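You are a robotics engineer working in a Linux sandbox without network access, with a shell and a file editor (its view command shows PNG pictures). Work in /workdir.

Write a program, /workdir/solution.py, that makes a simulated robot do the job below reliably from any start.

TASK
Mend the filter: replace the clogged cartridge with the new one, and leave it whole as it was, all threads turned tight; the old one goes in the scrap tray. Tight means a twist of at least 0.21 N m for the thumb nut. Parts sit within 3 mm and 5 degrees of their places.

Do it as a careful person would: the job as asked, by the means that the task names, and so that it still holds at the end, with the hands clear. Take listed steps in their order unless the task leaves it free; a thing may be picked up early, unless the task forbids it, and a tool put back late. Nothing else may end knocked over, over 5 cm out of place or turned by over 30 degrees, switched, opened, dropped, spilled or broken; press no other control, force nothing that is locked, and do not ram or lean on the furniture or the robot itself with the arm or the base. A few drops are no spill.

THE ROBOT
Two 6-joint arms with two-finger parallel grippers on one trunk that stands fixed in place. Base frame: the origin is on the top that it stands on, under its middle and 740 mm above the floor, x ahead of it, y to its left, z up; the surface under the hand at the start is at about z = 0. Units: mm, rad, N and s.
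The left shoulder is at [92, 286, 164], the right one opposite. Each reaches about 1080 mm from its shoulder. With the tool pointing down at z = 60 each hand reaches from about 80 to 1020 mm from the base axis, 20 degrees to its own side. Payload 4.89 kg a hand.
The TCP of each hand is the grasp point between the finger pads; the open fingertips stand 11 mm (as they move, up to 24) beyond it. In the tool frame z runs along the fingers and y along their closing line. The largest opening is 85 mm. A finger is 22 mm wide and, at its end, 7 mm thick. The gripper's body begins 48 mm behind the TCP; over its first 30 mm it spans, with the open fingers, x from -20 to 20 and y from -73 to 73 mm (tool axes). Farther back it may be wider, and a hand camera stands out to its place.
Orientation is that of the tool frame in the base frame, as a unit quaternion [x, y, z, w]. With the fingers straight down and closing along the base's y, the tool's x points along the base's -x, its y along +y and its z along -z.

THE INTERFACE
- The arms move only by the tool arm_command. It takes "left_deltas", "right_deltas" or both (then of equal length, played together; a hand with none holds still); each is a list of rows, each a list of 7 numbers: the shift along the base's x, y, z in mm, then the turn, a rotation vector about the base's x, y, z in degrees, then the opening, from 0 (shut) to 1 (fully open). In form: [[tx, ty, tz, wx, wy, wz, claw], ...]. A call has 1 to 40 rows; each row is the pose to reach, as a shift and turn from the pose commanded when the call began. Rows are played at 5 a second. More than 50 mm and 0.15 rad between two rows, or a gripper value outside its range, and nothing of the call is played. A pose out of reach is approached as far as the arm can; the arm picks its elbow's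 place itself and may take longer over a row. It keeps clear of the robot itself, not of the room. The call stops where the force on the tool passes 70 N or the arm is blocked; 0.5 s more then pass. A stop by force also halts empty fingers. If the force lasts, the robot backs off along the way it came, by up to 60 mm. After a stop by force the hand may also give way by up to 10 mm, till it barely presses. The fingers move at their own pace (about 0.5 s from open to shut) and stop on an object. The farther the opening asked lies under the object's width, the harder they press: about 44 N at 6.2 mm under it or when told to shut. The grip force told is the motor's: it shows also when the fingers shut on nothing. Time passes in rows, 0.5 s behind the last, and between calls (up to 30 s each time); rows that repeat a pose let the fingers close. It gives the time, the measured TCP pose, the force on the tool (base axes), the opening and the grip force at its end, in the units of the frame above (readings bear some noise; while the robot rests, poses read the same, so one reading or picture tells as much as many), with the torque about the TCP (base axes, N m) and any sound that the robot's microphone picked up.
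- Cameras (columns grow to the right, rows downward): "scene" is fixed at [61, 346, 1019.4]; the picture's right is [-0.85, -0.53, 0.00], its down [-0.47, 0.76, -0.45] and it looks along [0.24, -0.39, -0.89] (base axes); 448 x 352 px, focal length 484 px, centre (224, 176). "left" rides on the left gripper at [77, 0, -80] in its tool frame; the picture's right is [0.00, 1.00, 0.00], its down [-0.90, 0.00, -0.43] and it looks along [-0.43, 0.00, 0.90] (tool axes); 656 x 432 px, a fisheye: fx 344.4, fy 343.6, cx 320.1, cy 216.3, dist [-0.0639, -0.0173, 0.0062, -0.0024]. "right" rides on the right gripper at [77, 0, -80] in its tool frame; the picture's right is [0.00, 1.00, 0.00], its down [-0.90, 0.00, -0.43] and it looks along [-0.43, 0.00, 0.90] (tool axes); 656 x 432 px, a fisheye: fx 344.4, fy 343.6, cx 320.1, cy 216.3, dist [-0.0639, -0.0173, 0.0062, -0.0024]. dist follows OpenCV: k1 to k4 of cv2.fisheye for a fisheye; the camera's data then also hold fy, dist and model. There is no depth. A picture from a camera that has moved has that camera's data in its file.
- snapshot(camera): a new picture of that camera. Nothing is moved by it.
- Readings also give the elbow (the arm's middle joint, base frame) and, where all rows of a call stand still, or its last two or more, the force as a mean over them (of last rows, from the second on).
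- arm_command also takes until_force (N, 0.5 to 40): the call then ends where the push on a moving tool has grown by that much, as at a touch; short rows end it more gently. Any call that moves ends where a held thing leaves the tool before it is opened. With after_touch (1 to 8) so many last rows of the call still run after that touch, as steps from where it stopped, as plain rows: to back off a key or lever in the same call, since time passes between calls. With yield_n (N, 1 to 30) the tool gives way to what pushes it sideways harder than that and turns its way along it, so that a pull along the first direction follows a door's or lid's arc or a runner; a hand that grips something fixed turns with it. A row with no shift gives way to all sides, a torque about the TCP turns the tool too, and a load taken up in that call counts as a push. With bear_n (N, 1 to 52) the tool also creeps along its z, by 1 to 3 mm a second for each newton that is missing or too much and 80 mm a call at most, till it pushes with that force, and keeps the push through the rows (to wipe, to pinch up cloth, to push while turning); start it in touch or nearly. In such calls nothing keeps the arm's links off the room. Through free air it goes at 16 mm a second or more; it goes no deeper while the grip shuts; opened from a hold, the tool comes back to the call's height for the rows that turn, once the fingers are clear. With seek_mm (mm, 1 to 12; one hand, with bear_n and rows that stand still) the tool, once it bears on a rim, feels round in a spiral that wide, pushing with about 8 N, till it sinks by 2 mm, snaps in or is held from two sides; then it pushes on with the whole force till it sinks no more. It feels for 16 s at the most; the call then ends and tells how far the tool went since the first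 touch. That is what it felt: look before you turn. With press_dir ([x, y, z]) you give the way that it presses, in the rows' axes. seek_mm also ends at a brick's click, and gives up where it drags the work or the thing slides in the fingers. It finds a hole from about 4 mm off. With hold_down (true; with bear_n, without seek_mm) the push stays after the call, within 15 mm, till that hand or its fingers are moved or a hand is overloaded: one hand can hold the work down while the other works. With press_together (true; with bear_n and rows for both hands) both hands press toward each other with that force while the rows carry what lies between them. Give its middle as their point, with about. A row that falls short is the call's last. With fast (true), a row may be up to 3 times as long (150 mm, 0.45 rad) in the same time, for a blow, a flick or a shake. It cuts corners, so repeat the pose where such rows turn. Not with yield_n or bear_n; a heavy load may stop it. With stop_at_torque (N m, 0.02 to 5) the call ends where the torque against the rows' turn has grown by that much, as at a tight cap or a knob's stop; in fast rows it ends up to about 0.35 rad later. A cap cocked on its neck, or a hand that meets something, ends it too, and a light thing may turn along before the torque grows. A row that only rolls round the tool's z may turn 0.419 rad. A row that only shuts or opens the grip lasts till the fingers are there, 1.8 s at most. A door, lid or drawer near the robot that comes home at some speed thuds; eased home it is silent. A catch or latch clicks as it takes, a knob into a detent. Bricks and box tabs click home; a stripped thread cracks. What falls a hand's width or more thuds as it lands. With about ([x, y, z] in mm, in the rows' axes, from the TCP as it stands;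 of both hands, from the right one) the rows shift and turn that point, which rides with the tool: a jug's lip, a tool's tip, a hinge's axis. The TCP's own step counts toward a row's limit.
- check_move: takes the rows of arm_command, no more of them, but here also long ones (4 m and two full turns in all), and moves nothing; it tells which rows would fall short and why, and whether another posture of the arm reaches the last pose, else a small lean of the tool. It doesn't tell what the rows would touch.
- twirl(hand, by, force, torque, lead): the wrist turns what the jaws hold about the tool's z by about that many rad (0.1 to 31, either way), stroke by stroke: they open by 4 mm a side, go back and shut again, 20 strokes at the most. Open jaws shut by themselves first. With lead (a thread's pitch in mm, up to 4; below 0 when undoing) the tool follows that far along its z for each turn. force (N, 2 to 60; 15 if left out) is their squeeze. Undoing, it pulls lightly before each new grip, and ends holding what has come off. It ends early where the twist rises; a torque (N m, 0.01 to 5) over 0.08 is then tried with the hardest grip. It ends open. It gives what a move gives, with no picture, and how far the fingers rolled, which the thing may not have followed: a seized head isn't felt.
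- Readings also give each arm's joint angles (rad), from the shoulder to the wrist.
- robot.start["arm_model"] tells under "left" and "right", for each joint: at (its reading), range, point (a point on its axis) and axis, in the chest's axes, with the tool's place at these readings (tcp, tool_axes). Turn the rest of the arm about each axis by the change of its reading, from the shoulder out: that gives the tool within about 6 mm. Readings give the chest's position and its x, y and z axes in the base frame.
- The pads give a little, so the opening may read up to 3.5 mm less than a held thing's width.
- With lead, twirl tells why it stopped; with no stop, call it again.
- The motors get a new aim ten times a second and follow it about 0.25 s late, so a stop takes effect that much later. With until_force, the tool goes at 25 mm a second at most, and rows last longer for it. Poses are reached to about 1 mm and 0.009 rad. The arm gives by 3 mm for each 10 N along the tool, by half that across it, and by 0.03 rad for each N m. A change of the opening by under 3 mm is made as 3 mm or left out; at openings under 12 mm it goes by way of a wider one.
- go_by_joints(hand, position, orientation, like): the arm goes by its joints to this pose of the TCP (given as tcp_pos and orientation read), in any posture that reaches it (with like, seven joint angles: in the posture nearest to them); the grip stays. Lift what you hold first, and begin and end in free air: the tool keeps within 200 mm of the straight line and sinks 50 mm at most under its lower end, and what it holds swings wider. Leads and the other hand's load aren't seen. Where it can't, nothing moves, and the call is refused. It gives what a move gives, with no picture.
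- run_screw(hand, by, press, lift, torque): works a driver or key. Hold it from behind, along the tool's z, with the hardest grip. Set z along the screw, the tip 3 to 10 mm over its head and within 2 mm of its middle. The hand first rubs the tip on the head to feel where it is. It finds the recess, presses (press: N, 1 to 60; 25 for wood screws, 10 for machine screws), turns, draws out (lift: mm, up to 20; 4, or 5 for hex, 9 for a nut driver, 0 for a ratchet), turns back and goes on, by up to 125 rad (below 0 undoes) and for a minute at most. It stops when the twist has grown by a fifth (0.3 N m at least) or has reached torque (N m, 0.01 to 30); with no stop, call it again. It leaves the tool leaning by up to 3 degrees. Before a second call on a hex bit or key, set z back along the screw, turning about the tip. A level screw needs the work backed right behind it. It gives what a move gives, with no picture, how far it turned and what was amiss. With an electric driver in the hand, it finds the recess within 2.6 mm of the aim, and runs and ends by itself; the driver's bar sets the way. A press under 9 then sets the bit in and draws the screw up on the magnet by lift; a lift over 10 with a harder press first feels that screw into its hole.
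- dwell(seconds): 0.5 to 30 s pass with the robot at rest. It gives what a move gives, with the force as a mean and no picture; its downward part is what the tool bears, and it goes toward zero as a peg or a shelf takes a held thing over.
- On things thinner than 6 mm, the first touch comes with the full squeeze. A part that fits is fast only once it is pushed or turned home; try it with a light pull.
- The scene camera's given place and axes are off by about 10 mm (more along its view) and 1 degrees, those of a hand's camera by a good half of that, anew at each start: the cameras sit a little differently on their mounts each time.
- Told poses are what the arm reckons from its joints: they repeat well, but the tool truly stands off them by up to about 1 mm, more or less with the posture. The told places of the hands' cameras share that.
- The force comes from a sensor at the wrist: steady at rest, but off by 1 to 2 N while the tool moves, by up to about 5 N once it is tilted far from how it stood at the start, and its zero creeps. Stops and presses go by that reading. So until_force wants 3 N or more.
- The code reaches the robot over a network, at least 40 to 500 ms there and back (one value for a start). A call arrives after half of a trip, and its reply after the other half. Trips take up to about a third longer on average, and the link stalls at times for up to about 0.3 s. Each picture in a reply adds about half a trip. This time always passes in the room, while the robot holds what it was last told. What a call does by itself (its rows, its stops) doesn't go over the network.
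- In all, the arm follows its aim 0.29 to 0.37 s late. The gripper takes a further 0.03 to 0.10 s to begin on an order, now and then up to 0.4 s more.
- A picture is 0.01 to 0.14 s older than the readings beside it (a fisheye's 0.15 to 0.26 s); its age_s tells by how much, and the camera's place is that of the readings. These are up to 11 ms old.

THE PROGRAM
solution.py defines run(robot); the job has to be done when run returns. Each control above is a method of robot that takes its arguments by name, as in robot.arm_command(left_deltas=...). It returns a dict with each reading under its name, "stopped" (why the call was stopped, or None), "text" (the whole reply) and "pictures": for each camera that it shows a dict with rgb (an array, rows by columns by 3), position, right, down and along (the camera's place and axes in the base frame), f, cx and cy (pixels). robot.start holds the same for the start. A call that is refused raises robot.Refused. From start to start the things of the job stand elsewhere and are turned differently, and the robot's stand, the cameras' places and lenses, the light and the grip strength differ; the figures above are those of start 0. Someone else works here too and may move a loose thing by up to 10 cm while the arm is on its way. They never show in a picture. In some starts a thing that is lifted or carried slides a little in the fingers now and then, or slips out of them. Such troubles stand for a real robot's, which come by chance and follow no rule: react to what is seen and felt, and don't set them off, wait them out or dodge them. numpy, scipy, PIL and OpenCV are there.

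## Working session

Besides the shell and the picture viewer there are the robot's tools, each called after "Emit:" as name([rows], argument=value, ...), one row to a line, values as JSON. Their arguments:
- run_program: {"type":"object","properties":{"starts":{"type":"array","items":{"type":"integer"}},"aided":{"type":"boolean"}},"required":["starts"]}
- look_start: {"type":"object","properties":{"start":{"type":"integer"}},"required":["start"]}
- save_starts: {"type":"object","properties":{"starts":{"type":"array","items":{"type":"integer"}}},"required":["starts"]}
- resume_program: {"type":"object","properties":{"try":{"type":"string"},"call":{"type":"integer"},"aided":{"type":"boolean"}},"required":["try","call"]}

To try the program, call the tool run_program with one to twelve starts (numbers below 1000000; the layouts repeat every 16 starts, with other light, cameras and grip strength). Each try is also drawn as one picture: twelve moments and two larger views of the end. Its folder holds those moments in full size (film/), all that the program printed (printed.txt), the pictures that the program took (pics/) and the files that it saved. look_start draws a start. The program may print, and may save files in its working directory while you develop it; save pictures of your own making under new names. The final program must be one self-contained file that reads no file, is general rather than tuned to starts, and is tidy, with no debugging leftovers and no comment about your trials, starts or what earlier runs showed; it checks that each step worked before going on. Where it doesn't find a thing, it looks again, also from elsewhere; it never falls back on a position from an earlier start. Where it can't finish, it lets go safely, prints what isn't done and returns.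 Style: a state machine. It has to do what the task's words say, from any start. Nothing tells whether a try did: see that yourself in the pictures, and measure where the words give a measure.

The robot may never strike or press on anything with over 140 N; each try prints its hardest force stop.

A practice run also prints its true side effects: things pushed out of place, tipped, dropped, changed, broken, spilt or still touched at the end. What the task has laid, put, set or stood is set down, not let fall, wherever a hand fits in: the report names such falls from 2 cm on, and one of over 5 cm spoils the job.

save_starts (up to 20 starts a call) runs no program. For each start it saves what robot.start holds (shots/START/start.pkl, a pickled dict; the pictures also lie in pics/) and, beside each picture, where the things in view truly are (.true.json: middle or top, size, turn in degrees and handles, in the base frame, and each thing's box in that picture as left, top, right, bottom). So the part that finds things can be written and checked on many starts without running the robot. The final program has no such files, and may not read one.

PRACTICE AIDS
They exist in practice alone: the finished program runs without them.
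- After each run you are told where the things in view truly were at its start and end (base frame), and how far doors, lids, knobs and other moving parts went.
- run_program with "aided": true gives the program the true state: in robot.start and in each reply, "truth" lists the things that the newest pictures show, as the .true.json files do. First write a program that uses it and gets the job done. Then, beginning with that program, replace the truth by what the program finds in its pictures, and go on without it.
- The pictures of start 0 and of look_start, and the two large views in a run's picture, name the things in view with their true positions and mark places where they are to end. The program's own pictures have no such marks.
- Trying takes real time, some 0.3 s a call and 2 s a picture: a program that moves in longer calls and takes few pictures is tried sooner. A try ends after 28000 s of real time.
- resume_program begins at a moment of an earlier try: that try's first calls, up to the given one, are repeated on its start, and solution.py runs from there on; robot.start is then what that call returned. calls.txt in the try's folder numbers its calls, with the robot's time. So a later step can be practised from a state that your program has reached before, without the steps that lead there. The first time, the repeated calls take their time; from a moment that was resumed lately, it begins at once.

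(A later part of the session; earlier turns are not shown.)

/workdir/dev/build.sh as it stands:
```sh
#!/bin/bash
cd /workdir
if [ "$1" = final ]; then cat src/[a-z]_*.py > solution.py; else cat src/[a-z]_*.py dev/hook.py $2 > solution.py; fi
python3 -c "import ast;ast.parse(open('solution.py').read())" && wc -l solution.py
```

```bash
cd /workdir; cat src/a_geometry.py src/b_things.py src/d_table.py src/e_hand.py
```

```text
"""Mend the water filter: strip it, scrap the clogged cartridge, and rebuild it round the new one.

The left hand does the work and looks through its own camera. Lengths are in mm, angles in
degrees, and the place of a thing is the middle of its foot in the base frame.
"""
from collections import deque
from copy import copy
from dataclasses import dataclass, field, replace
from enum import Enum, auto
from functools import cache
from itertools import islice, product

import cv2
import numpy as np
from scipy.spatial.transform import Rotation

UP = np.array([0.0, 0.0, 1.0])


# ---------------------------------------------------------------------------- geometry

def unit(v):
    return v / np.maximum(np.linalg.norm(v, axis=-1, keepdims=True), 1e-9)


def spin(x=0.0, y=0.0, z=0.0):
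    return Rotation.from_rotvec([x, y, z], degrees=True).as_matrix()


def heading(axes):
    """The turn about the vertical, read off the y axis."""
    return float(np.degrees(np.arctan2(-axes[0, 1], axes[1, 1])))


def lean(axes):
    return float(np.degrees(np.arccos(min(axes[2, 2], 1.0))))


def wrap(angle, period=360.0):
    return (angle + period / 2) % period - period / 2


def apart(a, b):
    """Level distance."""
    return np.linalg.norm(np.asarray(a)[..., :2] - np.asarray(b)[..., :2], axis=-1)


def lattice(*spans, step):
    """Points that fill a rectangle or a box, its faces included."""
    ticks = [np.linspace(a, b, int(np.ceil(abs(b - a) / step)) + 1) for a, b in spans]
    return np.stack(np.meshgrid(*ticks, indexing="ij"), -1).reshape(-1, len(spans))


def circle(radius, z, count, y=0.0):
    a = np.linspace(0, 2 * np.pi, count, endpoint=False)
    return np.column_stack([radius * np.cos(a), y + radius * np.sin(a), np.full(count, float(z))])


def disc(radius, z):
    points = lattice((-radius, radius), (-radius, radius), (z, z), step=12)
    return np.vstack([points[apart(points, UP) < radius], circle(radius, z, int(radius))])


class Shape:
    """A solid in its own frame.

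    drums: (y, radius, bottom, top); boxes: (half x, half y, bottom, top);
    rings: (y, radius, z), the rims of holes and chamfers; wall: the thickness of boxes that are open on top.
    """

    def __init__(self, drums=(), boxes=(), rings=(), wall=np.inf):
        self.drums, self.boxes, self.rings = drums, boxes, rings
        pieces = []
        for a, b, low, high in boxes:
            box = lattice((-a, a), (-b, b), (low, high), step=4)
            pieces.append(box[(abs(box[:, :2]) > (a - wall, b - wall)).any(1) | (box[:, 2] == low)])
        for y, radius, low, high in drums:
            pieces += [circle(r, z, int(1.6 * r) + 1, y) for r in np.arange(radius, 0, -4)
                       for z in np.linspace(low, high, 2 if r < radius else int((high - low) / 4) + 2)]
        self.cloud = np.vstack(pieces)
        self.origin, self.axes = np.zeros(3), np.eye(3)

    def tipped(self, tip, waist):
        """The solid tipped about y, resting on z = 0 with its axis' point at the waist over the origin."""
        shape = copy(self)
        shape.axes = spin(y=tip)
        shape.origin = -np.array([waist * shape.axes[0, 2], 0, (self.cloud @ shape.axes[2]).min()])
        shape.cloud = shape.origin + self.cloud @ shape.axes.T
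        return shape

    def holds(self, points):
        x, y, z = np.moveaxis(points, -1, 0)
        inside = np.zeros(x.shape, bool)
        for c, radius, low, high in self.drums:
            inside |= (np.hypot(x, y - c) < radius - 0.1) & (z > low + 0.1) & (z < high - 0.1)
        for a, b, low, high in self.boxes:
            inside |= (abs(x) < a - 0.1) & (abs(y) < b - 0.1) & (z > low + 0.1) & (z < high - 0.1)
        return inside

    def edges(self, eye, step=2.0):
        """Points on the edges and outlines that show from eye, with their directions."""
        rings, lines, eye = list(self.rings), [], (eye - self.origin) @ self.axes
        for y, radius, low, high in self.drums:
            rings += [(y, radius, low), (y, radius, high)]
            away = np.hypot(eye[0], eye[1] - y)
            if away > radius:
                for side in (-1, 1):
                    a = np.arctan2(eye[1] - y, eye[0]) + side * np.arccos(radius / away)
                    at = radius * np.cos(a), y + radius * np.sin(a)
                    lines.append(((*at, low), (*at, high), 2 * step))
        for a, b, low, high in self.boxes:
            for z in (low, high):
                corners = [(a, b, z), (-a, b, z), (-a, -b, z), (a, -b, z)]
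                lines += [(corners[k - 1], corners[k], step) for k in range(4)]
        points, directions = [], []
        for y, radius, z in rings:
            points.append(circle(radius, z, max(16, int(2 * np.pi * radius / step)), y))
            directions.append(unit(np.cross(UP, points[-1] - [0, y, z])))
        for start, end, spacing in lines:
            run = np.subtract(end, start)
            count = max(1, int(np.linalg.norm(run) / spacing))
            points.append(start + np.outer((np.arange(count) + 0.5) / count, run))
            directions.append(np.tile(unit(run), (count, 1)))
        points, directions = np.vstack(points), np.vstack(directions)
        rays = points[:, None] + unit(eye - points)[:, None] * np.geomspace(0.5, 220, 48)[:, None]
        shown = ~self.holds(rays).any(1)
        return self.origin + points[shown] @ self.axes.T, directions[shown] @ self.axes.T


# ---------------------------------------------------------------------------- the things

def fingertip(opening):
    """How far the fingertips stand beyond the TCP."""
    return float(np.interp(opening, [20, 28, 40, 52, 70, 85], [24.4, 24.0, 22.9, 20.9, 16.5, 11.4]))


@dataclass(frozen=True, eq=False)
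class Kind:
    """What a thing looks like and how it is held."""
    shape: Shape
    tint: tuple             # log red/green and log blue/green against the table's wood
    spread: tuple           # how far the tint may stray
    spots: np.ndarray       # points that show the tint from above
    period: float = 0.0     # the turn after which it looks the same; 0 if it is round
    width: float = 0.0      # between the pads
    grip: float = 0.0       # the TCP's height over the foot
    gap: float = 0.0        # the opening to come down with
    rests: tuple = ()       # how far it may be tipped after a fall
    waist: tuple = ()       # the height and the width at which it is taken then
    settles: float = 0.0    # the tip from which it settles on its foot by itself
    flank: dict = field(default_factory=dict)       # what looks different from the side
    tip: float = 0.0

    @property
    def round(self):
        return not self.period

    @property
    def pads(self):
        """How far the part of the pads that grips lies beyond the TCP."""
        return fingertip(self.width) - 12

    def resembles(self, other):
        return np.linalg.norm(np.subtract(self.tint, other.tint) / np.add(self.spread, other.spread)) < 1.5


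@cache
def tipped(kind, tip):
    """A kind of thing as it lies after a fall; its top points along x."""
    if not tip:
        return kind
    kind = replace(kind, **kind.flank)
    height, width = kind.waist
    shape = kind.shape.tipped(tip, height)
    cloud = shape.cloud[(abs(shape.cloud[:, 1]) < 0.3 * width) & (shape.cloud[:, 2] > 0.7 * shape.cloud[:, 2].max())]
    spots = 0.8 * cloud[::len(cloud) // 16] + 0.2 * cloud.mean(0)
    period = 0 if tip == 180 else 180 if np.isclose(2 * height, kind.shape.cloud[:, 2].max()) else 360
    grip = (shape.origin + height * shape.axes[:, 2])[2] + fingertip(width) - 12
    return Kind(shape, kind.tint, kind.spread, spots, period, width, grip, gap=min(width + 22, 85), tip=tip)


STUD_Y = 62.0
STUD_TOP = 199.0
YOKE_SPOTS = lattice((-7, 7), (-42, 42), (12, 12), step=14)
GREY = (-0.175, 0.34), (0.07, 0.10)
NUT_BORE = [(0, 2.8, 13), (0, 3.2, 0)]
CARTRIDGE = Shape(drums=[(0, 26, 0, 80)], rings=[(0, 6.9, 80), (0, 6.9, 0)])

NUT = Kind(Shape(drums=[(0, 13.1, 0, 13)], rings=NUT_BORE), (0.04, -0.40), (0.08, 0.13),
           circle(8, 13, 10), width=27.5, grip=25.5, gap=46, rests=(90,), waist=(6.5, 27.5), settles=45,
           flank=dict(shape=Shape(drums=[(0, 13.7, 0, 13)], rings=NUT_BORE), tint=(0.04, -0.35), spread=(0.10, 0.15)))
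YOKE = Kind(Shape(boxes=[(12, 76, 0, 12)], rings=[(STUD_Y, 3.5, 12), (-STUD_Y, 3.5, 12)]), (0.08, -0.70), (0.10, 0.24),
            YOKE_SPOTS, period=180, width=24, grip=25, gap=46)
BELL = Kind(Shape(drums=[(0, 38.8, 1, 126.5), (0, 15.6, 128, 147.7)]), (-0.45, 0.73), (0.20, 0.20),
            circle(28, 128, 12), width=32, grip=154, gap=56, rests=(90,), waist=(108, 77))
SCREEN = Kind(Shape(drums=[(0, 30.9, 0, 105), (0, 8.4, 107, 122)]), *GREY,
              circle(22, 107, 12), width=18, grip=134, gap=44, rests=(90,), waist=(76, 61))
CAP = Kind(Shape(drums=[(0, 24, 1, 5.2), (0, 10.7, 5.2, 20.1)]), (0.82, 0.24), (0.25, 0.15),
           circle(17, 5, 12), width=22, grip=32, gap=46, rests=(132, 180), waist=(3, 47), settles=60)
NEW = Kind(CARTRIDGE, *GREY, circle(17, 80, 12), width=51, grip=78, gap=74, rests=(90,), waist=(40, 51))
CLOGGED = replace(NEW, tint=(0.14, -0.10), spread=(0.06, 0.09), flank=dict(tint=(0.25, -0.05), spread=(0.15, 0.2)))
TRAY = Kind(Shape(boxes=[(63, 53, 3, 30)], wall=6),
            *GREY, lattice((-45, 45), (-36, 36), (15, 15), step=24), period=180)
FILTER = Kind(Shape(drums=[(STUD_Y, 13.5, 185, 197.1), (-STUD_Y, 13.5, 185, 197.1), (0, 39, 28, 149.8)],
                    boxes=[(12, 75.8, 173, 185), (54.8, 79.6, 0, 5)],
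                    rings=[(STUD_Y, 2.95, 197.1), (-STUD_Y, 2.95, 197.1)]),
              YOKE.tint, YOKE.spread, YOKE_SPOTS + 173 * UP, period=180)
FRAME = Shape(drums=[(STUD_Y, 7, 0, STUD_TOP), (-STUD_Y, 7, 0, STUD_TOP), (0, 6, 0, 113), (0, 46, 0, 32)],
              boxes=[(55, 80, 0, 6)])
NOZZLES = lattice((46, 85), (-40, 40), (0, 24), step=4)     # on one side of the frame or the other


# ---------------------------------------------------------------------------- room on the table

class Table:
    """A map of how high things stand. What hasn't been seen to be empty counts as tall."""
    CELL = 4.0
    TALL = 270.0
    X, Y = np.arange(-40, 760, CELL), np.arange(-480, 640, CELL)

    def __init__(self):
        self.cells = np.stack(np.meshgrid(self.X, self.Y, [0.0], indexing="ij"), -1)[:, :, 0]
        self.ground = np.full(self.cells.shape[:2], self.TALL, np.float32)
        self.beyond, self.wall = np.zeros(self.ground.shape, bool), self.X[-1]

    def index(self, points):
        i = np.round((points[..., :2] - self.cells[0, 0, :2]) / self.CELL).astype(int)
        return tuple(np.moveaxis(np.clip(i, 0, np.subtract(self.ground.shape, 1)), -1, 0))

    def carve(self, view):
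        """The space in front of bare wood is empty."""
        wood = cv2.erode(view.wood(), np.ones((3, 3), np.uint8)).astype(np.float32)
        for z in np.arange(0, self.TALL, 15):
            high = self.ground > z
            empty = sample(wood, view.project(self.cells[high] + z * UP)) > 0.99
            self.ground[high] = np.where(empty, z, self.ground[high])

    def find_edges(self):
        """Ahead the table ends at a wall. Past its left edge nothing stands, and nothing can be put."""
        bare = self.cells * (self.ground == 0)[..., None]
        self.wall, edge = (np.percentile(bare[..., axis].max(axis), 70) for axis in (0, 1))
        self.beyond = (self.cells[..., :2] > (self.wall - 16, edge - 16)).any(-1)
        self.ground[self.beyond] = 1

    def grown(self, heights, margin):
        size = 2 * int(round(margin / self.CELL)) + 1
        return cv2.dilate(heights, cv2.getStructuringElement(cv2.MORPH_ELLIPSE, (size, size)))

    def distance_to(self, cells):
        return self.CELL * cv2.distanceTransform((~cells).astype(np.uint8), cv2.DIST_L2, 5)

    def stamp(self, points):
        heights = np.zeros_like(self.ground)
        np.maximum.at(heights, self.index(points), points[:, 2])
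        return cv2.morphologyEx(heights, cv2.MORPH_CLOSE, np.ones((3, 3), np.uint8))

    def explain(self, points):
        """Take a known thing and its blind spots out of the ground map."""
        self.ground[self.grown(self.stamp(points), 20) > 0] = 0

    def block(self, points):
        """Keep off a spot where something unknown may stand."""
        self.ground = np.maximum(self.ground, self.stamp(points + 30 * UP))

    def fence(self, centre, radius):
        self.ground[apart(self.cells, centre) < radius] = self.TALL

    def heights(self, points):
        return np.maximum(self.ground, self.stamp(points))


# ---------------------------------------------------------------------------- moving

class Trouble(Exception):
    """Something didn't go as it should."""


OUT_OF_REACH = "out of reach"


@dataclass(frozen=True)
class Pose:
    """The TCP's place, the hand's turn about the vertical and about its closing line, and its opening."""
    place: np.ndarray
    yaw: float = 0.0
    pitch: float = 0.0
    gap: float = 85.0

    @property
    def axes(self):
        return spin(z=self.yaw) @ spin(y=-self.pitch) @ np.diag([-1.0, 1.0, -1.0])

    @property
    def wrist(self):
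        return self.place - 242 * self.axes[:, 2]

    def but(self, **changes):
        return replace(self, **changes)

    def raised(self, by):
        return self.but(place=self.place + by * UP)

    def at(self, z):
        return self.raised(z - self.place[2])

    def way_to(self, end, step, turn):
        shift, yaw, pitch = end.place - self.place, end.yaw - self.yaw, end.pitch - self.pitch
        count = int(np.ceil(max(1, np.linalg.norm(shift) / step, np.hypot(yaw, pitch) / turn)))
        return [Pose(self.place + s * shift, self.yaw + s * yaw, self.pitch + s * pitch, end.gap)
                for s in np.arange(1, count + 1) / count]


class Hand:
    """One arm, moved by absolute poses."""
    ROLL = 165.0            # how far the wrist may roll each way
    QUICK_ROLL = 22.0       # a row that only rolls
    NEAREST = 220.0         # how near the wrist may come to the arm's base

    def __init__(self, robot, side):
        self.robot, self.side, self.reply = robot, side, robot.start
        model = robot.start["arm_model"][side]
        self.base = np.add(robot.start["chest position"], model["point"][0])
        self.aside = np.subtract(model["tcp"], model["point"][0]) @ model["axis"][1]
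        self.aim = Pose(self.tcp)
        self.adrift = np.zeros(3, bool)
        self.adopt()

    def read(self, name):
        return np.array(self.reply[f"{self.side}_{name}"], float)

    @property
    def tcp(self):
        return self.read("tcp_pos")

    @property
    def axes(self):
        return Rotation.from_quat(self.read("orientation")).as_matrix()

    def swing(self, place):
        """The arm's heading with the hand at a place: there the wrist is in the middle of its roll."""
        x, y, _ = place - self.base
        return np.degrees(np.arctan2(y, x) - np.arcsin(np.clip(self.aside / np.hypot(x, y), -1, 1)))

    def unwound(self, pose):
        middle = self.swing(pose.place)
        return pose.but(yaw=middle + wrap(pose.yaw - middle))

    def at_ease(self, pose):
        """Whether the wrist is clear of the arm's base and of the ends of its roll."""
        return apart(pose.wrist, self.base) > self.NEAREST and abs(pose.yaw - self.swing(pose.place)) < 150

    def adopt(self):
        """Take the measured pose for the commanded one, as the robot does after a stop."""
        self.aim_axes = self.axes
        yaw = heading(self.axes)
        ahead, _, up = spin(z=-yaw) @ self.axes[:, 2]
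        self.aim = self.unwound(Pose(self.tcp, yaw, np.degrees(np.arctan2(ahead, -up)), self.aim.gap))

    def way(self, poses, step, turn):
        return [pose for a, b in zip([self.aim, *poses], poses) for pose in a.way_to(b, step, turn)]

    def rows(self, way):
        turns = Rotation.from_matrix([pose.axes @ self.aim_axes.T for pose in way]).as_rotvec(degrees=True)
        for before, turn in zip(turns, turns[1:]):      # go on past half a turn, not back
            if np.linalg.norm(turn - before) > 180:
                turn -= 360 * unit(turn)
        rows = [[*(pose.place - self.aim.place), *turn, pose.gap / 85] for pose, turn in zip(way, turns)]
        return {f"{self.side}_deltas": np.array(rows).tolist()}

    def reaches(self, *poses):
        return "fall short" not in self.robot.check_move(**self.rows(self.way(poses, 100, 30)))["text"]

    def move(self, *poses, step=40.0, turn=7.5, rest=0, **guard):
        """Pass through the poses; true if the guard (a force or a torque) ended the move."""
        way = self.way(poses, step, turn) + [poses[-1]] * rest
        for first in range(0, len(way), 40):
            part = way[first:first + 40]
            self.reply = self.robot.arm_command(**self.rows(part), **guard)
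            self.aim, self.aim_axes = part[-1], part[-1].axes
            stop = self.reply["stopped"] or (OUT_OF_REACH if OUT_OF_REACH in self.reply["text"] else "")
            if "until_force" in guard and "asked" in stop:
                self.aim, self.adrift[2] = self.aim.at(self.tcp[2]), True
                return True
            if stop:
                self.adopt()
                if "asked" in stop:
                    return True
                self.adrift[:] = True
                raise Trouble(stop)
        return False

    def feel_down(self, z):
        """Come straight down, slowly; true at a touch."""
        return self.move(self.aim.at(z), step=8, rest=1, until_force=7)

    def rise(self, z):
        """Go straight up, gently at first, and make good in free air what a stop has left unknown."""
        gentle = self.aim.way_to(self.aim.at(min(z, self.aim.place[2] + 30)), 10, 1)
        self.move(*gentle, self.aim.at(z), step=25, rest=1)
        self.aim = self.aim.but(place=np.where(self.adrift, self.tcp, self.aim.place))
        self.adrift[:] = False

    def set_gap(self, gap):
        self.move(self.aim.but(gap=gap), rest=2)

    def seek(self):
        """Feel round for the hole under the held thing; the robot chooses where exactly the hand ends."""
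        self.reply = self.robot.arm_command(**self.rows([self.aim] * 3), bear_n=8, seek_mm=4)
        self.adopt()
        self.adrift[:] = True

    def grips(self, hold):
        return self.aim.gap == 0 and abs(self.read("opening") - hold.width) < 4

    def twists(self, poses):
        """The torque about the vertical, read as each of the poses is reached."""
        for pose in poses:
            self.move(pose)
            yield self.read("moment")[2]
```

```bash
cd /workdir; cat src/c_vision.py; cat dev/hook.py; cat dev/inject7.py; cat dev/t30.py
```

```text
# ---------------------------------------------------------------------------- seeing

def sample(image, pixels):
    flat = pixels.reshape(-1, 2).astype(np.float32)
    table = np.resize(flat, (len(flat) // 4096 + 1, 4096, 2) if len(flat) > 4096 else (1, max(len(flat), 1), 2))
    values = cv2.remap(image, table, None, cv2.INTER_LINEAR, borderMode=cv2.BORDER_CONSTANT)
    return values.reshape(-1, *image.shape[2:])[:len(flat)].reshape(*pixels.shape[:-1], *image.shape[2:])


def told_axes(picture):
    return Rotation.from_matrix(np.column_stack([picture[k] for k in ("right", "down", "along")])).as_matrix()


class Camera:
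    """What is learnt about the hand camera: the error of its mount and the wood's tint in its light."""

    def __init__(self, picture, tcp, axes):
        self.to_tcp = (tcp - picture["position"]) @ told_axes(picture)
        self.to_tool = told_axes(picture).T @ axes
        self.mount = np.zeros(6)
        self.woods = []


class View:
    """One fisheye picture, with the hand's pose when it was taken."""

    def __init__(self, camera, picture, tcp, opening):
        self.camera, self.picture, self.told = camera, picture, told_axes(picture)
        self.tcp, self.axes = tcp, self.told @ camera.to_tool
        rgb = picture["rgb"].astype(np.float32) / 255
        self.lab = cv2.GaussianBlur(cv2.cvtColor(rgb, cv2.COLOR_RGB2Lab), (0, 0), 0.8)
        self.open = np.zeros(rgb.shape[:2], np.float32)
        cv2.circle(self.open, (int(picture["cx"]), int(picture["cy"])), 322, 1.0, -1)
        self.open[:3] = self.open[-3:] = 0
        half, tip = opening / 2, fingertip(opening)
        finger = [(half, tip + 1), (half + 10, tip + 1), (half + 16, tip - 42), (half, tip - 42)]
        linkage = [(half - 2, tip - 40), (half + 24, tip - 36), (73, -66), (60, -90), (5, -90)]
        for side in (-1, 1):
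            for outline, depth in ((finger, 12), (linkage, 20)):
                corners = [(x, side * y, z) for y, z in outline for x in (-depth, depth)]
                self.paint(self.open, self.tcp + np.array(corners) @ self.axes.T, 0.0)

        light = np.log(cv2.GaussianBlur(rgb, (0, 0), 1.2) + 0.02)
        tint = light[..., [0, 2]] - light[..., [1]]
        self.lit = light.mean(-1) > -2.4
        warm = (self.open > 0) & self.lit & (tint[..., 0] > tint[..., 1] + 0.25)
        if warm.any():
            camera.woods.append(np.median(tint[warm], axis=0))
        self.tint = tint - np.median(camera.woods or [np.zeros(2)], axis=0).astype(np.float32)

    def eye(self, mount=None):
        mount = self.camera.mount if mount is None else mount
        return self.tcp + self.told @ (mount[:3] - self.camera.to_tcp)

    def project(self, points, mount=None):
        mount, lens = self.camera.mount if mount is None else mount, self.picture
        q = (points - self.eye(mount)) @ (self.told @ spin(*mount[3:]))
        r = np.maximum(np.hypot(q[..., 0], q[..., 1]), 1e-6)
        angle = np.minimum(np.arctan2(r, q[..., 2]), 1.4)
        scale = angle * np.polyval([*lens["dist"][::-1], 1.0], angle ** 2) / r
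        return np.stack([lens["cx"] + lens["f"] * q[..., 0] * scale,
                         lens["cy"] + lens["fy"] * q[..., 1] * scale], -1)

    def paint(self, image, points, value, rim=0):
        """Fill the outline of a convex set of points."""
        hull = cv2.convexHull(np.round(self.project(points)).astype(np.int32))
        cv2.fillConvexPoly(image, hull, value)
        if rim:
            cv2.polylines(image, [hull], True, value, 2 * rim)

    def likeness(self, tint, spread):
        stray = (((self.tint - np.float32(tint)) / np.float32(spread)) ** 2).sum(-1)
        return np.exp(-0.5 * stray) * self.lit * self.open

    def shows(self, point):
        return sample(self.open, self.project(point[None]))[0] > 0.99

    def wood(self):
        return cv2.medianBlur((self.likeness((0, 0), (0.05, 0.09)) > 0.25).astype(np.uint8), 7)

    def bare(self, points):
        """The share of the points in sight that show bare wood."""
        pixels = self.project(points)
        shown = sample(self.open, pixels) > 0.99
        return (sample(self.wood(), pixels)[shown].sum() + 1) / (shown.sum() + 1)

    def tinted(self, kind, spots):
        """How well the spots (last but one axis) show the kind's tint, from 0 to 1."""
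        pixels = self.project(spots)
        shown = np.maximum(sample(self.open, pixels).sum(-1), 0.6 * spots.shape[-2])
        return sample(self.likeness(kind.tint, kind.spread), pixels).sum(-1) / shown

    def stands_out(self, kind, place, axes):
        """Whether the kind's tint ends at the thing's outline."""
        halo = np.zeros_like(self.open)
        points = place + kind.shape.cloud @ axes.T
        self.paint(halo, points, 1.0, rim=12)
        self.paint(halo, points, 0.0, rim=4)
        return (halo * self.likeness(kind.tint, kind.spread)).sum() < 0.45 * (halo * self.open).sum()

    def outlined(self, points, directions):
        """How well the picture's edges run along the given ones (last but one axis), up to 1."""
        gx, gy = (cv2.Sobel(self.lab, cv2.CV_32F, *order, scale=0.125) for order in ((1, 0), (0, 1)))
        xx, yy, xy = (cv2.GaussianBlur((a * b).sum(-1), (0, 0), 1.5) for a, b in ((gx, gx), (gy, gy), (gx, gy)))
        grain = np.dstack([yy - xx, -2 * xy]) * (self.open / (xx + yy + 2.0))[..., None]
        pixels = self.project(points)
        tx, ty = np.moveaxis(unit(self.project(points + directions) - pixels), -1, 0)
        return (sample(grain, pixels) * np.stack([tx * tx - ty * ty, 2 * tx * ty], -1)).sum(-1).mean(-1)

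    def match(self, points, directions, reach):
        """The best edge within reach pixels of each point: its place, normal and weight, and if it could show."""
        pixels = self.project(points)
        along = unit(self.project(points + 0.5 * directions) - pixels)
        normal = along[:, ::-1] * [1, -1]
        steps = np.arange(-reach - 1.5, reach + 1.6, 0.5)
        across = pixels[:, None] + steps[:, None] * normal[:, None]
        profile = sum(sample(self.lab, across + k * along[:, None]) for k in (-1.5, 0, 1.5)) / 3
        slope = np.linalg.norm(profile[:, 2:] - profile[:, :-2], axis=2)
        slope *= sample(self.open, across[:, 1:-1]) > 0.99
        before, middle, after, steps = slope[:, :-2], slope[:, 1:-1], slope[:, 2:], steps[2:-2]
        peak = (middle > before) & (middle >= after) & (before > 0) & (after > 0)
        merit = peak * middle / (middle + 4) * np.exp(-0.5 * (steps / reach) ** 2)
        best = np.arange(len(merit)), merit.argmax(1)
        a, b, c = before[best], middle[best], after[best]
        offset = steps[best[1]] + 0.25 * np.clip((a - c) / np.minimum(a - 2 * b + c, -1e-6), -1, 1)
        shown = sample(self.open, pixels) > 0.99
        return pixels + offset[:, None] * normal, normal, shown * peak[best] * b * b / (b * b + 6), shown


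@dataclass
class Sighting:
    kind: Kind
    place: np.ndarray
    axes: np.ndarray
    quality: float          # the share of the outline that is met by an edge
    evidence: float         # the points of the outline that are met, against those that aren't
    tinted: float
    mount: np.ndarray

    @property
    def sure(self):
        return self.quality > 0.36 and self.tinted > 0.5

    @property
    def likely(self):
        """Where a thing is expected, a close outline makes up for a tint that glare or shade has changed."""
        return self.sure or (self.quality > 0.52 and self.tinted > 0.15)


def fit(views, kind, place, axes, slack, mount_slack=(0,) * 6, reaches=(8, 6, 4, 3, 2, 2)):
    """Fit a thing's edges to the pictures.

    slack: how far it may shift along and turn about its own axes; mount_slack: the same for the camera.
    """
    sigma = np.array([*slack, *mount_slack], float)
    free = np.flatnonzero(sigma)
    prior = 4 / sigma[free] ** 2
    change = np.zeros(12)

    def pose(c):
        return place + axes @ c[:3], axes @ spin(*c[3:6]), views[0].camera.mount + c[6:]

    def misses(c):
        p, r, mount = pose(c)
        return np.concatenate([((view.project(p + points @ r.T, mount) - pixels) * normal).sum(1)
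                               for view, points, pixels, normal, *_ in matches])

    camera, told = views[0].camera, views[0].camera.mount
    for reach in reaches:
        p, r, camera.mount = pose(change)
        matches = []
        for view in views:
            points, directions = kind.shape.edges((view.eye() - p) @ r)
            matches.append((view, points, *view.match(p + points @ r.T, directions @ r.T, reach), directions))
        camera.mount = told
        weight, shown, directions = (np.concatenate([m[k] for m in matches]) for k in (4, 5, 6))
        miss = misses(change)
        slopes = np.column_stack([(misses(change + 0.05 * np.eye(12)[k]) - miss) / 0.05 for k in free])
        step = np.zeros(len(free))
        for _ in range(4):
            trust = weight / (1 + (3 * (miss + slopes @ step) / reach) ** 2) ** 2
            step = -np.linalg.solve(slopes.T @ (trust[:, None] * slopes) + np.diag(prior),
                                    slopes.T @ (trust * miss) + prior * change[free])
        change[free] += step
    p, r, mount = pose(change)
    ways = np.column_stack([directions[:, 0] ** 2, 1 - directions[:, 0] ** 2])
    met = weight * np.exp(-0.5 * misses(change) ** 2)
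    quality = np.sqrt((met @ ways / np.maximum(shown @ ways, 0.4 * ways.sum(0))).prod())
    tinted = max(view.tinted(kind, p + kind.spots @ r.T) for view in views)
    return Sighting(kind, p, r, quality, (met - 0.3 * shown).sum(), tinted, mount)


def measure(view, kind, place, axes):
    """A thing's pose from close by; at the given height and lean, unless the picture says otherwise."""
    roll = 0 if kind.round else 3
    flat = fit([view], kind, place, axes, (6, 6, 0, 0, 0, roll))
    free = fit([view], kind, flat.place, flat.axes, (3, 3, 4, 0 if kind.tip else 3, 3, roll), reaches=(4, 3, 2, 2))
    seen = flat if abs(free.place[2] - place[2]) < 2 and lean(axes.T @ free.axes) < 4 else free
    glimpsed = kind.tip and seen.quality > 0.24 and seen.tinted > 0.5 and apart(seen.place, place) < 3
    return seen if seen.likely or glimpsed else None


def around(centre, radius):
    """Places to try within radius of centre, at its height."""
    return centre + lattice((-radius, radius), (-radius, radius), (0, 0), step=2.5)


def guesses(view, kind, places, count=8):
    """The likeliest level poses of a thing at one of the places, best first."""
    core = kind.spots if kind.round else circle(5, kind.spots[:, 2].max(), 4)
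    places = places[view.tinted(kind, places[:, None] + core[::1 + len(core) // 6]) > 0.3]
    points, directions = kind.shape.edges(1e4 * UP, step=4.0)
    top = points[:, 2] > (0 if kind.tip else kind.spots[0, 2] - 8)
    points, directions = (edge[top][::1 + top.sum() // 90] for edge in (points, directions))
    turns = np.array([spin(z=a) for a in np.linspace(0, kind.period, 1 if kind.round else 45, endpoint=False)])
    spots = np.einsum("tij,sj->tsi", turns, kind.spots)
    tinted = np.array([view.tinted(kind, places[:, None] + s) for s in spots])
    t, k = np.unravel_index(np.argsort(-tinted, axis=None)[:40000], tinted.shape)
    score = tinted[t, k] * view.outlined(places[k, None] + np.einsum("nij,sj->nsi", turns[t], points),
                                         np.einsum("nij,sj->nsi", turns[t], directions))
    found = []
    while len(found) < count and score.size and score.max() > 0.05:
        best = score.argmax()
        found.append((places[k[best]], turns[t[best]]))
        score[apart(places[k], places[k[best]]) < 15] = 0
    return found


def sightings(view, kind, places):
    """Sure sightings of a thing at or near one of the places."""
    slack = (10, 10, 0, 0, 0, 0 if kind.round else 5)
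    poses = guesses(view, kind, places)
    if kind.period == 360:      # its body may lie there the other way round
        middle = kind.shape.origin + kind.shape.axes[:, 2] * np.mean(kind.shape.drums[0][2:])
        poses += [(place + 2 * middle[0] * axes[:, 0], axes @ spin(z=180)) for place, axes in poses]
    seen = [fit([view], kind, *pose, slack, reaches=(5, 3, 2, 2)) for pose in poses]
    return [s for s in seen if s.sure and (s.quality > 0.6 or view.stands_out(kind, s.place, s.axes))]


def perched_yokes(view, seat, axes):
    """Sure sightings of the yoke on top of both studs, or hung on one: propped on the other, level or sagging."""
    poses = [(seat + (STUD_TOP - seat[2]) * UP, axes)]
    for side, slant, swing in product((-1, 1), (12, 0, -12), range(-180, 180, 3)):
        own = axes @ spin(z=90 + 90 * side + swing) @ spin(x=slant)
        if slant <= 0 or abs(swing) < 10:
            poses.append((seat + STUD_Y * (side * axes[:, 1] + own[:, 1]) + (1.0 if slant else 0.0) * UP, own))
    tinted = view.tinted(YOKE, np.array([place + YOKE.spots @ own.T for place, own in poses]))
    seen = [fit([view], YOKE, *pose, (2, 2, 1, 1, 4, 2), reaches=(5, 3, 2, 2))
            for pose, share in zip(poses, tinted) if share > max(0.85 * tinted.max(), 0.5)]
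    return [s for s in seen if s.sure]


def spot_filter(view, centre, radius):
    """Where the whole filter seems to stand in one picture; its height takes up the mount's error."""
    slack, reaches = (15, 15, 15, 1, 1, 5), (12, 10, 8, 6, 4, 3, 2)
    seen = [fit([view], FILTER, place + shift * axes[:, 1], axes, slack, reaches=reaches)
            for place, axes in guesses(view, FILTER, around(centre, radius), count=2) for shift in (-7, 0, 7)]
    return max((s for s in seen if s.likely and s.quality > 0.5), key=lambda s: s.quality, default=None)


def gauge_filter(far, near, rough):
    """The filter's pose and the camera's mount, from pictures taken from all four sides."""
    seen = [spot_filter(view, rough.place * [1, 1, 0], 45) for view in near]
    if not all(seen):
        return None
    yokes = np.array([s.place + s.axes @ (185 * UP) for s in seen])
    centre = yokes.mean(0) * [1, 1, 0]
    errors = [(yoke - centre - 185 * UP) @ view.told for yoke, view in zip(yokes, near)]
    near[0].camera.mount = near[0].camera.mount - np.append(np.mean(errors, axis=0), [0, 0, 0])
    whole = fit(far + near, FILTER, centre, spin(z=wrap(heading(seen[0].axes), 180)), (3, 3, 0, 0, 0, 3),
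                (4, 4, 4, 1, 1, 1), reaches=(8, 6, 4, 3, 3, 2, 2))
    return whole if whole.quality > 0.55 else None




# ======================================================================== DEV HOOKS
import pickle, time as _time, builtins, traceback
np.set_printoptions(suppress=True, precision=1, linewidth=200)
_LOG = open('log.txt', 'w'); _META = []; _S = dict(calls=0, state='', job=None, truth=[])
def log(*a): builtins.print(*a, file=_LOG, flush=True)
_KEY = {NUT: 'nut', YOKE: 'yoke', BELL: 'bell', SCREEN: 'screen', CAP: 'cap', NEW: 'new cart', CLOGGED: 'clogged', TRAY: 'tray'}
def _true(kind, near):
    if kind.tip: kind = _S['job'].thing.upright
    t = [t for t in _S['truth'] if _KEY.get(kind, '?') in t['name'] and 'centre' in t]
    if not t: return ''
    t = min(t, key=lambda t: np.linalg.norm(np.array(t['centre']) - near))
    return f"TRUE {t['centre'][:2]} z{t['foot_top_z'][0]} tilt {t['tilt']} yaw {t['yaw']}"
class _Robot:
    def __init__(self, robot): self.r, self.start, self.Refused = robot, robot.start, robot.Refused
    def __getattr__(self, name):
        def call(**kw):
            _S['calls'] += 1
            try: r = getattr(self.r, name)(**kw)
            except self.Refused as e: log('   REFUSED', name, e); raise
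            if r.get('truth'): _S['truth'] = r['truth']
            if name == 'check_move':
                if 'every row' not in r['text']: log('   check:', r['text'][:160].replace('\n', ' | '))
            elif name != 'snapshot':
                t = ' | '.join(l for l in r['text'].split('\n') if not l.startswith(('left_', 'right_', 'chest', 't:', 'left joints', 'right joints')))
                if r['stopped'] or 'reach' in t or 'heard' in t or 'sound' in t or 'seek_mm' in kw or _S['state'] in ('unscrew', 'tighten', 'screw', 'drag'):
                    log('   call', _S['calls'], 't', r['t'], 'tcp', r['left_tcp_pos'], 'open', r['left_opening'], 'F', r['left_contact_force'], 'Mz', r['left_moment'][2], t[:200], _true(_S['job'].thing.upright, np.array(r['left_tcp_pos'])))
            return r
        return call
def _wrap_state(name):
    f = getattr(Job, name)
    def g(self):
        _S['state'] = name; t0 = _time.process_time()
        log(f"{name.upper()} {self.thing.name}/{self.goal.name} t={self.hand.reply['t']} call={_S['calls']} aim={self.hand.aim.place} yaw={self.hand.aim.yaw:.0f} pitch={self.hand.aim.pitch:.0f} place={self.thing.place} tip={self.thing.tip} turn={self.thing.turn:.0f}")
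        try: r = f(self)
        except Trouble as e: log('   TROUBLE', e); builtins.print('T', self.thing.name, self.goal.name, name, 'SLIP' if 'left the' in str(e) else str(e)[:50], self.hand.tcp.round()); raise
        if name == 'carry': log('   landing', self.landing, 'regrip', self.regrip, '->', r.name)
        if name == 'take_stock': log('   new', self.new.place, 'tray', self.tray.place, round(self.tray.turn))
        if name == 'gauge': log('   filter', self.filter.place, round(heading(self.filter.axes), 2), round(self.filter.quality, 2), self.camera.mount); pickle.dump((self.camera.mount, self.filter.place, self.filter.axes), open('gauge.pkl', 'wb'))
        if (name, r.name) in (('make_room', 'LOCATE'), ('drag', 'SEARCH')) or (name, r.name) in (('carry', 'CARRY'), ('put_down', 'CARRY'), ('grip', 'LOCATE'), ('screw', 'UNSCREW'), ('tighten', 'SCREW')): builtins.print('..', self.thing.name, name, '->', r.name)
        return r
    setattr(Job, name, g)
for _s in State:
    if _s is not State.DONE: _wrap_state(_s.name.lower())
_look = Job.look
def _look2(self):
    v = _look(self)
    _META.append(dict(call=_S['calls'], truth=_S['truth'], pos=self.hand.tcp, quat=self.hand.read('orientation'), opening=float(self.hand.read('opening')), state=_S['state'], thing=self.thing.name, goal=self.goal.name, place=self.thing.place, turn=self.thing.turn, aim=(self.hand.aim.yaw, self.hand.aim.pitch), tip=self.thing.tip, hold=self.thing.hold and (self.thing.hold.angle, self.thing.hold.pitch, self.thing.hold.offset), holding=self.holding, lens={k: v.picture[k] for k in v.picture if k != 'rgb'}))
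    pickle.dump(_META, open('meta.pkl', 'wb'))
    return v
Job.look = _look2
_fit = fit
def fit(views, kind, place, axes, slack, *a, **k):
    s = _fit(views, kind, place, axes, slack, *a, **k)
    if _S['state'] not in ('survey', 'gauge', 'take_stock') and k.get('reaches') != (5, 3, 2, 2):
        log(f"   fit#{_S['calls']} {_KEY.get(kind, kind.tip)} {s.place} h {heading(s.axes):.0f} d={s.place - place} lean {lean(s.axes):.1f} q {s.quality:.2f} tint {s.tinted:.2f}", _true(kind, s.place))
    return s
_bare = View.bare
def _bare2(self, p):
    b = _bare(self, p); log(f'   bare {b:.2f}'); return b
View.bare = _bare2
_spot = Job.spot
def _spot2(self, thing, views):
    r = _spot(self, thing, views); log(f"   spot#{_S['calls']}", thing.name, r, thing.place, 'tip', thing.tip, 'turn', round(thing.turn), _true(thing.kind, thing.place if thing.place is not None else np.zeros(3))); return r
Job.spot = _spot2
def print(*a):
    if not str(a[0]).startswith('Not done'): builtins.print(*a)
def run(robot):
    job = _S['job'] = Job(_Robot(robot))
    try: job.run()
    except Exception: log(traceback.format_exc()); raise
    log('END t', job.hand.reply['t'], 'calls', _S['calls'], 'cpu', round(_time.process_time()))

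# ======================================================================== DEV: let the yoke go just above the studs, a little off
_rng = np.random.default_rng()
_INJ = {'n': 5}
_carry = Job.carry
def _carry2(self):
    t, hand = self.thing, self.hand
    if _INJ['n'] and self.holding and t.kind is YOKE and not self.regrip:
        _INJ['n'] -= 1
        self.lift_clear(); self.check_grip()
        place, turn = self.planner().landing(t, t.seat, heading(self.filter.axes))
        side, swing = _rng.choice([-1, 1]), _rng.choice([-1, 1]) * _rng.choice([2, 2.5, 3, 4, 6, 12])
        A = spin(z=turn); B = spin(z=turn + swing)
        place = place + 62 * side * (A[:, 1] - B[:, 1]) + 30 * UP
        pose = hand.unwound(t.hold.pose(place, turn + swing)).but(gap=0)
        self.cross(pose); hand.move(pose, step=8, rest=2); hand.set_gap(46); hand.move(hand.aim, rest=3); hand.rise(240)
        builtins.print('INJECT', swing, _true(t.upright, pose.place))
        self.states = 0; self.troubles.clear()
        raise Trouble('injected: left the fingers')
    return _carry(self)
Job.carry = _carry2
_init = Job.__init__
def _init2(self, robot):
    _init(self, robot); a, b, y = self.parts[:3]
    self.steps = [(a, Goal.TABLE), (b, Goal.TABLE), (y, Goal.TABLE), (y, Goal.SEAT)]
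Job.__init__ = _init2
MOST_STATES = 40; MOST_TROUBLES = 3
from setup17 import *
import collections
R=collections.defaultdict(list)
for s in STARTS:
    job = setup(s); out=[]
    while job.steps[0][1] is Goal.TABLE:
        t, g = job.steps[0]; P = job.planner(); t.hold, t.turn = P.grasp(t)
        L = job.parking(t)
        if not L: out.append('NOLAND ' + t.name); break
        free = job.table.distance_to(P.heights > 0)
        way = t.seat + (L[0]-t.seat)*np.linspace(0,1,200)[:,None]
        risk = (free[job.table.index(way)] < 14).mean()*apart(L[0],t.seat)
        R[t.name].append((risk, apart(L[0],t.seat), free[job.table.index(L[0])]))
        if t.kind is NUT: out.append(f'{L[0][:2].astype(int)} {risk:.0f}')
        t.place, t.turn = L
        job.steps.pop(0)
    print(s[4:], *out, sep='  ')
for k,v in R.items(): print(k, np.mean(v,0).round(), np.min(v,0)[2].round())
```

```bash
cd /workdir; tail -60 runs/044_start151/log.txt | cut -c1-220
```

```text
   spot#170 yoke True [314.1  95.3 186.6] tip 0.0 turn 4 TRUE [315.0, 96.0] z171.0 tilt 14 yaw -86.0
LOCATE yoke/TABLE t=381.8 call=170 aim=[312.3  89.8 320. ] yaw=-34 pitch=0 place=[314.1  95.3 186.6] tip=0.0 turn=4
   fit#173 yoke [313.9  95.2 186.7] h 4 d=[-0.2 -0.1  0.1] lean 14.8 q 0.69 tint 0.87 TRUE [315.0, 96.0] z171.0 tilt 14 yaw -86.0
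   fit#173 yoke [313.8  95.1 187.3] h 4 d=[-0.1 -0.   0.6] lean 14.0 q 0.76 tint 0.87 TRUE [315.0, 96.0] z171.0 tilt 14 yaw -86.0
GRIP yoke/TABLE t=386.7 call=173 aim=[314.1  95.3 281.6] yaw=-86 pitch=0 place=[313.9  95.2 186.7] tip=0.0 turn=4
   fit#176 yoke [313.8  95.  186.7] h 5 d=[-0.1 -0.1  0. ] lean 14.6 q 0.44 tint 0.77 TRUE [315.0, 96.0] z171.0 tilt 14 yaw -86.0
LEVEL yoke/TABLE t=393.9 call=177 aim=[313.9  95.2 211.7] yaw=-86 pitch=0 place=[313.9  95.2 186.7] tip=0.0 turn=4
   call 179 t 397.4 tcp [314.3, 90.3, 253.7] open 0.0 F [0.6, 0.3, -0.5] Mz 0.0 head pan, tilt: [0.099, 1.119] | stopped in row 5 (left hand): the held thing left the tool; the commanded pose is now the measured one TRUE
RECOVER yoke/TABLE t=397.4 call=179 aim=[314.3  90.3 253.7] yaw=-85 pitch=-11 place=[313.9  95.2 186.7] tip=0.0 turn=4
SEARCH yoke/TABLE t=397.4 call=179 aim=[314.3  90.3 253.7] yaw=-85 pitch=-11 place=[313.9  95.2 186.7] tip=0.0 turn=4
   spot#182 yoke True [353.9 115.8 161.7] tip 0.0 turn 47 TRUE [354.0, 115.0] z147.0 tilt 11 yaw -43.0
LOCATE yoke/TABLE t=400.5 call=182 aim=[314.3  90.3 320. ] yaw=-34 pitch=0 place=[353.9 115.8 161.7] tip=0.0 turn=47
MAKE_ROOM yoke/TABLE t=400.5 call=182 aim=[314.3  90.3 320. ] yaw=-34 pitch=0 place=[353.9 115.8 161.7] tip=0.0 turn=47
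SEARCH yoke/TABLE t=400.5 call=182 aim=[314.3  90.3 320. ] yaw=-34 pitch=0 place=[353.9 115.8 161.7] tip=0.0 turn=47
   spot#185 yoke True [353.6 116.2 161.8] tip 0.0 turn 47 TRUE [354.0, 115.0] z147.0 tilt 11 yaw -43.0
LOCATE yoke/TABLE t=406.5 call=185 aim=[314.3  90.3 320. ] yaw=86 pitch=0 place=[353.6 116.2 161.8] tip=0.0 turn=47
MAKE_ROOM yoke/TABLE t=406.5 call=185 aim=[314.3  90.3 320. ] yaw=86 pitch=0 place=[353.6 116.2 161.8] tip=0.0 turn=47
SEARCH yoke/TABLE t=406.5 call=185 aim=[314.3  90.3 320. ] yaw=86 pitch=0 place=[353.6 116.2 161.8] tip=0.0 turn=47
   spot#188 yoke True [353.3 115.5 161.9] tip 0.0 turn 47 TRUE [354.0, 115.0] z147.0 tilt 11 yaw -43.0
LOCATE yoke/TABLE t=415.8 call=188 aim=[314.3  90.3 320. ] yaw=-154 pitch=0 place=[353.3 115.5 161.9] tip=0.0 turn=47
MAKE_ROOM yoke/TABLE t=415.8 call=188 aim=[314.3  90.3 320. ] yaw=-154 pitch=0 place=[353.3 115.5 161.9] tip=0.0 turn=47
SEARCH yoke/TABLE t=415.8 call=188 aim=[314.3  90.3 320. ] yaw=-154 pitch=0 place=[353.3 115.5 161.9] tip=0.0 turn=47
   spot#191 yoke True [353.8 115.5 161.4] tip 0.0 turn 46 TRUE [354.0, 115.0] z147.0 tilt 11 yaw -43.0
LOCATE yoke/TABLE t=422.3 call=191 aim=[444.3  90.3 320. ] yaw=-25 pitch=0 place=[353.8 115.5 161.4] tip=0.0 turn=46
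MAKE_ROOM yoke/TABLE t=422.3 call=191 aim=[444.3  90.3 320. ] yaw=-25 pitch=0 place=[353.8 115.5 161.4] tip=0.0 turn=46
SEARCH yoke/TABLE t=422.3 call=191 aim=[444.3  90.3 320. ] yaw=-25 pitch=0 place=[353.8 115.5 161.4] tip=0.0 turn=46
   spot#194 yoke True [353.1 115.7 161.5] tip 0.0 turn 47 TRUE [354.0, 115.0] z147.0 tilt 11 yaw -43.0
LOCATE yoke/TABLE t=425.7 call=194 aim=[314.3 220.3 320. ] yaw=-14 pitch=0 place=[353.1 115.7 161.5] tip=0.0 turn=47
MAKE_ROOM yoke/TABLE t=425.7 call=194 aim=[314.3 220.3 320. ] yaw=-14 pitch=0 place=[353.1 115.7 161.5] tip=0.0 turn=47
SEARCH yoke/TABLE t=425.7 call=194 aim=[314.3 220.3 320. ] yaw=-14 pitch=0 place=[353.1 115.7 161.5] tip=0.0 turn=47
   spot#197 yoke False [353.1 115.7 161.5] tip 0.0 turn 47 TRUE [354.0, 115.0] z147.0 tilt 11 yaw -43.0
   spot#200 yoke True [354.1 116.1 161.5] tip 0.0 turn 47 TRUE [354.0, 115.0] z147.0 tilt 11 yaw -43.0
LOCATE yoke/TABLE t=432.6 call=200 aim=[314.3 -39.7 320. ] yaw=-46 pitch=0 place=[354.1 116.1 161.5] tip=0.0 turn=47
MAKE_ROOM yoke/TABLE t=432.6 call=200 aim=[314.3 -39.7 320. ] yaw=-46 pitch=0 place=[354.1 116.1 161.5] tip=0.0 turn=47
SEARCH yoke/TABLE t=432.6 call=200 aim=[314.3 -39.7 320. ] yaw=-46 pitch=0 place=[354.1 116.1 161.5] tip=0.0 turn=47
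   spot#203 yoke True [353.7 115.7 161.4] tip 0.0 turn 47 TRUE [354.0, 115.0] z147.0 tilt 11 yaw -43.0
LOCATE yoke/TABLE t=437.2 call=203 aim=[380. 300. 380.] yaw=3 pitch=0 place=[353.7 115.7 161.4] tip=0.0 turn=47
MAKE_ROOM yoke/TABLE t=437.2 call=203 aim=[380. 300. 380.] yaw=3 pitch=0 place=[353.7 115.7 161.4] tip=0.0 turn=47
SEARCH yoke/TABLE t=437.2 call=203 aim=[380. 300. 380.] yaw=3 pitch=0 place=[353.7 115.7 161.4] tip=0.0 turn=47
   spot#206 yoke True [354.3 116.  161.5] tip 0.0 turn 47 TRUE [354.0, 115.0] z147.0 tilt 11 yaw -43.0
LOCATE yoke/TABLE t=440.9 call=206 aim=[270. 160. 380.] yaw=-27 pitch=0 place=[354.3 116.  161.5] tip=0.0 turn=47
MAKE_ROOM yoke/TABLE t=440.9 call=206 aim=[270. 160. 380.] yaw=-27 pitch=0 place=[354.3 116.  161.5] tip=0.0 turn=47
SEARCH yoke/TABLE t=440.9 call=206 aim=[270. 160. 380.] yaw=-27 pitch=0 place=[354.3 116.  161.5] tip=0.0 turn=47
   spot#209 yoke True [354.  115.9 161.6] tip 0.0 turn 47 TRUE [354.0, 115.0] z147.0 tilt 11 yaw -43.0
LOCATE yoke/TABLE t=444.8 call=209 aim=[230. -40. 380.] yaw=-54 pitch=0 place=[354.  115.9 161.6] tip=0.0 turn=47
MAKE_ROOM yoke/TABLE t=444.8 call=209 aim=[230. -40. 380.] yaw=-54 pitch=0 place=[354.  115.9 161.6] tip=0.0 turn=47
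SEARCH yoke/TABLE t=444.8 call=209 aim=[230. -40. 380.] yaw=-54 pitch=0 place=[354.  115.9 161.6] tip=0.0 turn=47
   spot#212 yoke False [354.  115.9 161.6] tip 0.0 turn 47 TRUE [354.0, 115.0] z147.0 tilt 11 yaw -43.0
   spot#215 yoke True [353.2 114.7 161.9] tip 0.0 turn 46 TRUE [354.0, 115.0] z147.0 tilt 11 yaw -43.0
LOCATE yoke/TABLE t=453.3 call=215 aim=[380. 300. 380.] yaw=-97 pitch=0 place=[353.2 114.7 161.9] tip=0.0 turn=46
MAKE_ROOM yoke/TABLE t=453.3 call=215 aim=[380. 300. 380.] yaw=-97 pitch=0 place=[353.2 114.7 161.9] tip=0.0 turn=46
SEARCH yoke/TABLE t=453.3 call=215 aim=[380. 300. 380.] yaw=-97 pitch=0 place=[353.2 114.7 161.9] tip=0.0 turn=46
   spot#218 yoke True [353.2 115.7 161.6] tip 0.0 turn 47 TRUE [354.0, 115.0] z147.0 tilt 11 yaw -43.0
LOCATE yoke/TABLE t=457.1 call=218 aim=[270. 160. 380.] yaw=-127 pitch=0 place=[353.2 115.7 161.6] tip=0.0 turn=47
MAKE_ROOM yoke/TABLE t=457.1 call=218 aim=[270. 160. 380.] yaw=-127 pitch=0 place=[353.2 115.7 161.6] tip=0.0 turn=47
SEARCH yoke/TABLE t=457.1 call=218 aim=[270. 160. 380.] yaw=-127 pitch=0 place=[353.2 115.7 161.6] tip=0.0 turn=47
   spot#221 yoke False [353.2 115.7 161.6] tip 0.0 turn 47 TRUE [354.0, 115.0] z147.0 tilt 11 yaw -43.0
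   spot#224 yoke True [353.7 115.4 161.4] tip 0.0 turn 47 TRUE [354.0, 115.0] z147.0 tilt 11 yaw -43.0
GIVE_UP yoke/TABLE t=463.9 call=224 aim=[ 370. -130.  380.] yaw=-148 pitch=0 place=[353.7 115.4 161.4] tip=0.0 turn=47
END t 466.7 calls 225 cpu 43
```

```bash
cd /workdir; dev/build.sh dev; cd dev; cat setup17.py | head -60; time python3 t30.py
```

```text
1639 solution.py
from core import *
import os
M = pickle.load(open('mounts.pkl', 'rb')); ims = []; STAT = []
np.random.seed(1)
class Rb:
    Refused = KeyError
    def __init__(s, st): s.start = st
def setup(s):
    st = pickle.load(open(f'/workdir/shots/{int(s.split("start")[1])}/start.pkl', 'rb'))
    job = Job(Rb(st)); cam = job.camera; cam.mount = M[s][0][:6]
    job.hand.reaches = lambda *p: 222 < apart(p[-1].wrist, job.hand.base) < 800
    whole = job.filter = Sighting(FILTER, M[s][1], M[s][2], 1, 1, 1, None); job.nozzles = whole.place + NOZZLES @ whole.axes.T; job.frame = np.vstack([whole.place + FRAME.cloud @ whole.axes.T, job.nozzles])
    for t in (*job.parts, job.new): t.seat = whole.place + whole.axes @ t.seat
    for t in job.parts: t.move_to(t.seat, t.turn if t.kind.round else heading(whole.axes))
    f = f'/tmp/t17_{s}.pkl'
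    if not os.path.exists(f):
        job.views = [load(f, cam) for f in ffiles(s, 'survey')] + [load(f, cam) for f in ffiles(s, 'calib')][-4:]
        for v in job.views: job.table.carve(v)
        job.table.find_edges(); job.table.explain(job.frame); job.take_stock()
        pickle.dump((job.table.__dict__, job.new.place, job.tray.place, job.tray.turn), open(f, 'wb'))
    job.table.__dict__, job.new.place, job.tray.place, job.tray.turn = pickle.load(open(f, 'rb'))
    return job
start1  [148 100] 73  [412 -80] 42
start2  [160 100] 73  [ 220 -136] 35
start3  [144 100] 72  [164  16] 68
start4  [152  92] 73  [176   4] 70
start5  [352 260] 36  [160 -56] 102
start6  [144 100] 72  [368 300] 161
start6  [372 304] 36  [152 100] 74
start7  [144 100] 72  [ 220 -148] 35
start8  [152  92] 73  [356 -68] 34
start9  [360 264] 37  [352 -44] 35
start10  [148 100] 72  [396 -68] 41
start11  [148 100] 72  [192 -68] 47
start12  [576 336] 59  [ 176 -108] 43
start13  [152  92] 73  [152   8] 69
start14  [392 404] 34  [152  52] 69
start15  [372 312] 36  [176  32] 70
left thumb nut [ 60. 173. 109.] 84.0
right thumb nut [ 62. 162.  82.] 60.0
yoke [ 94. 244.  99.] 58.0
bell [119. 291.  90.] 63.0
screen [105. 238. 113.] 90.0
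end cap [108. 236.  78.] 68.0
real	0m17.175s
user	0m16.646s
sys	0m0.647s
```

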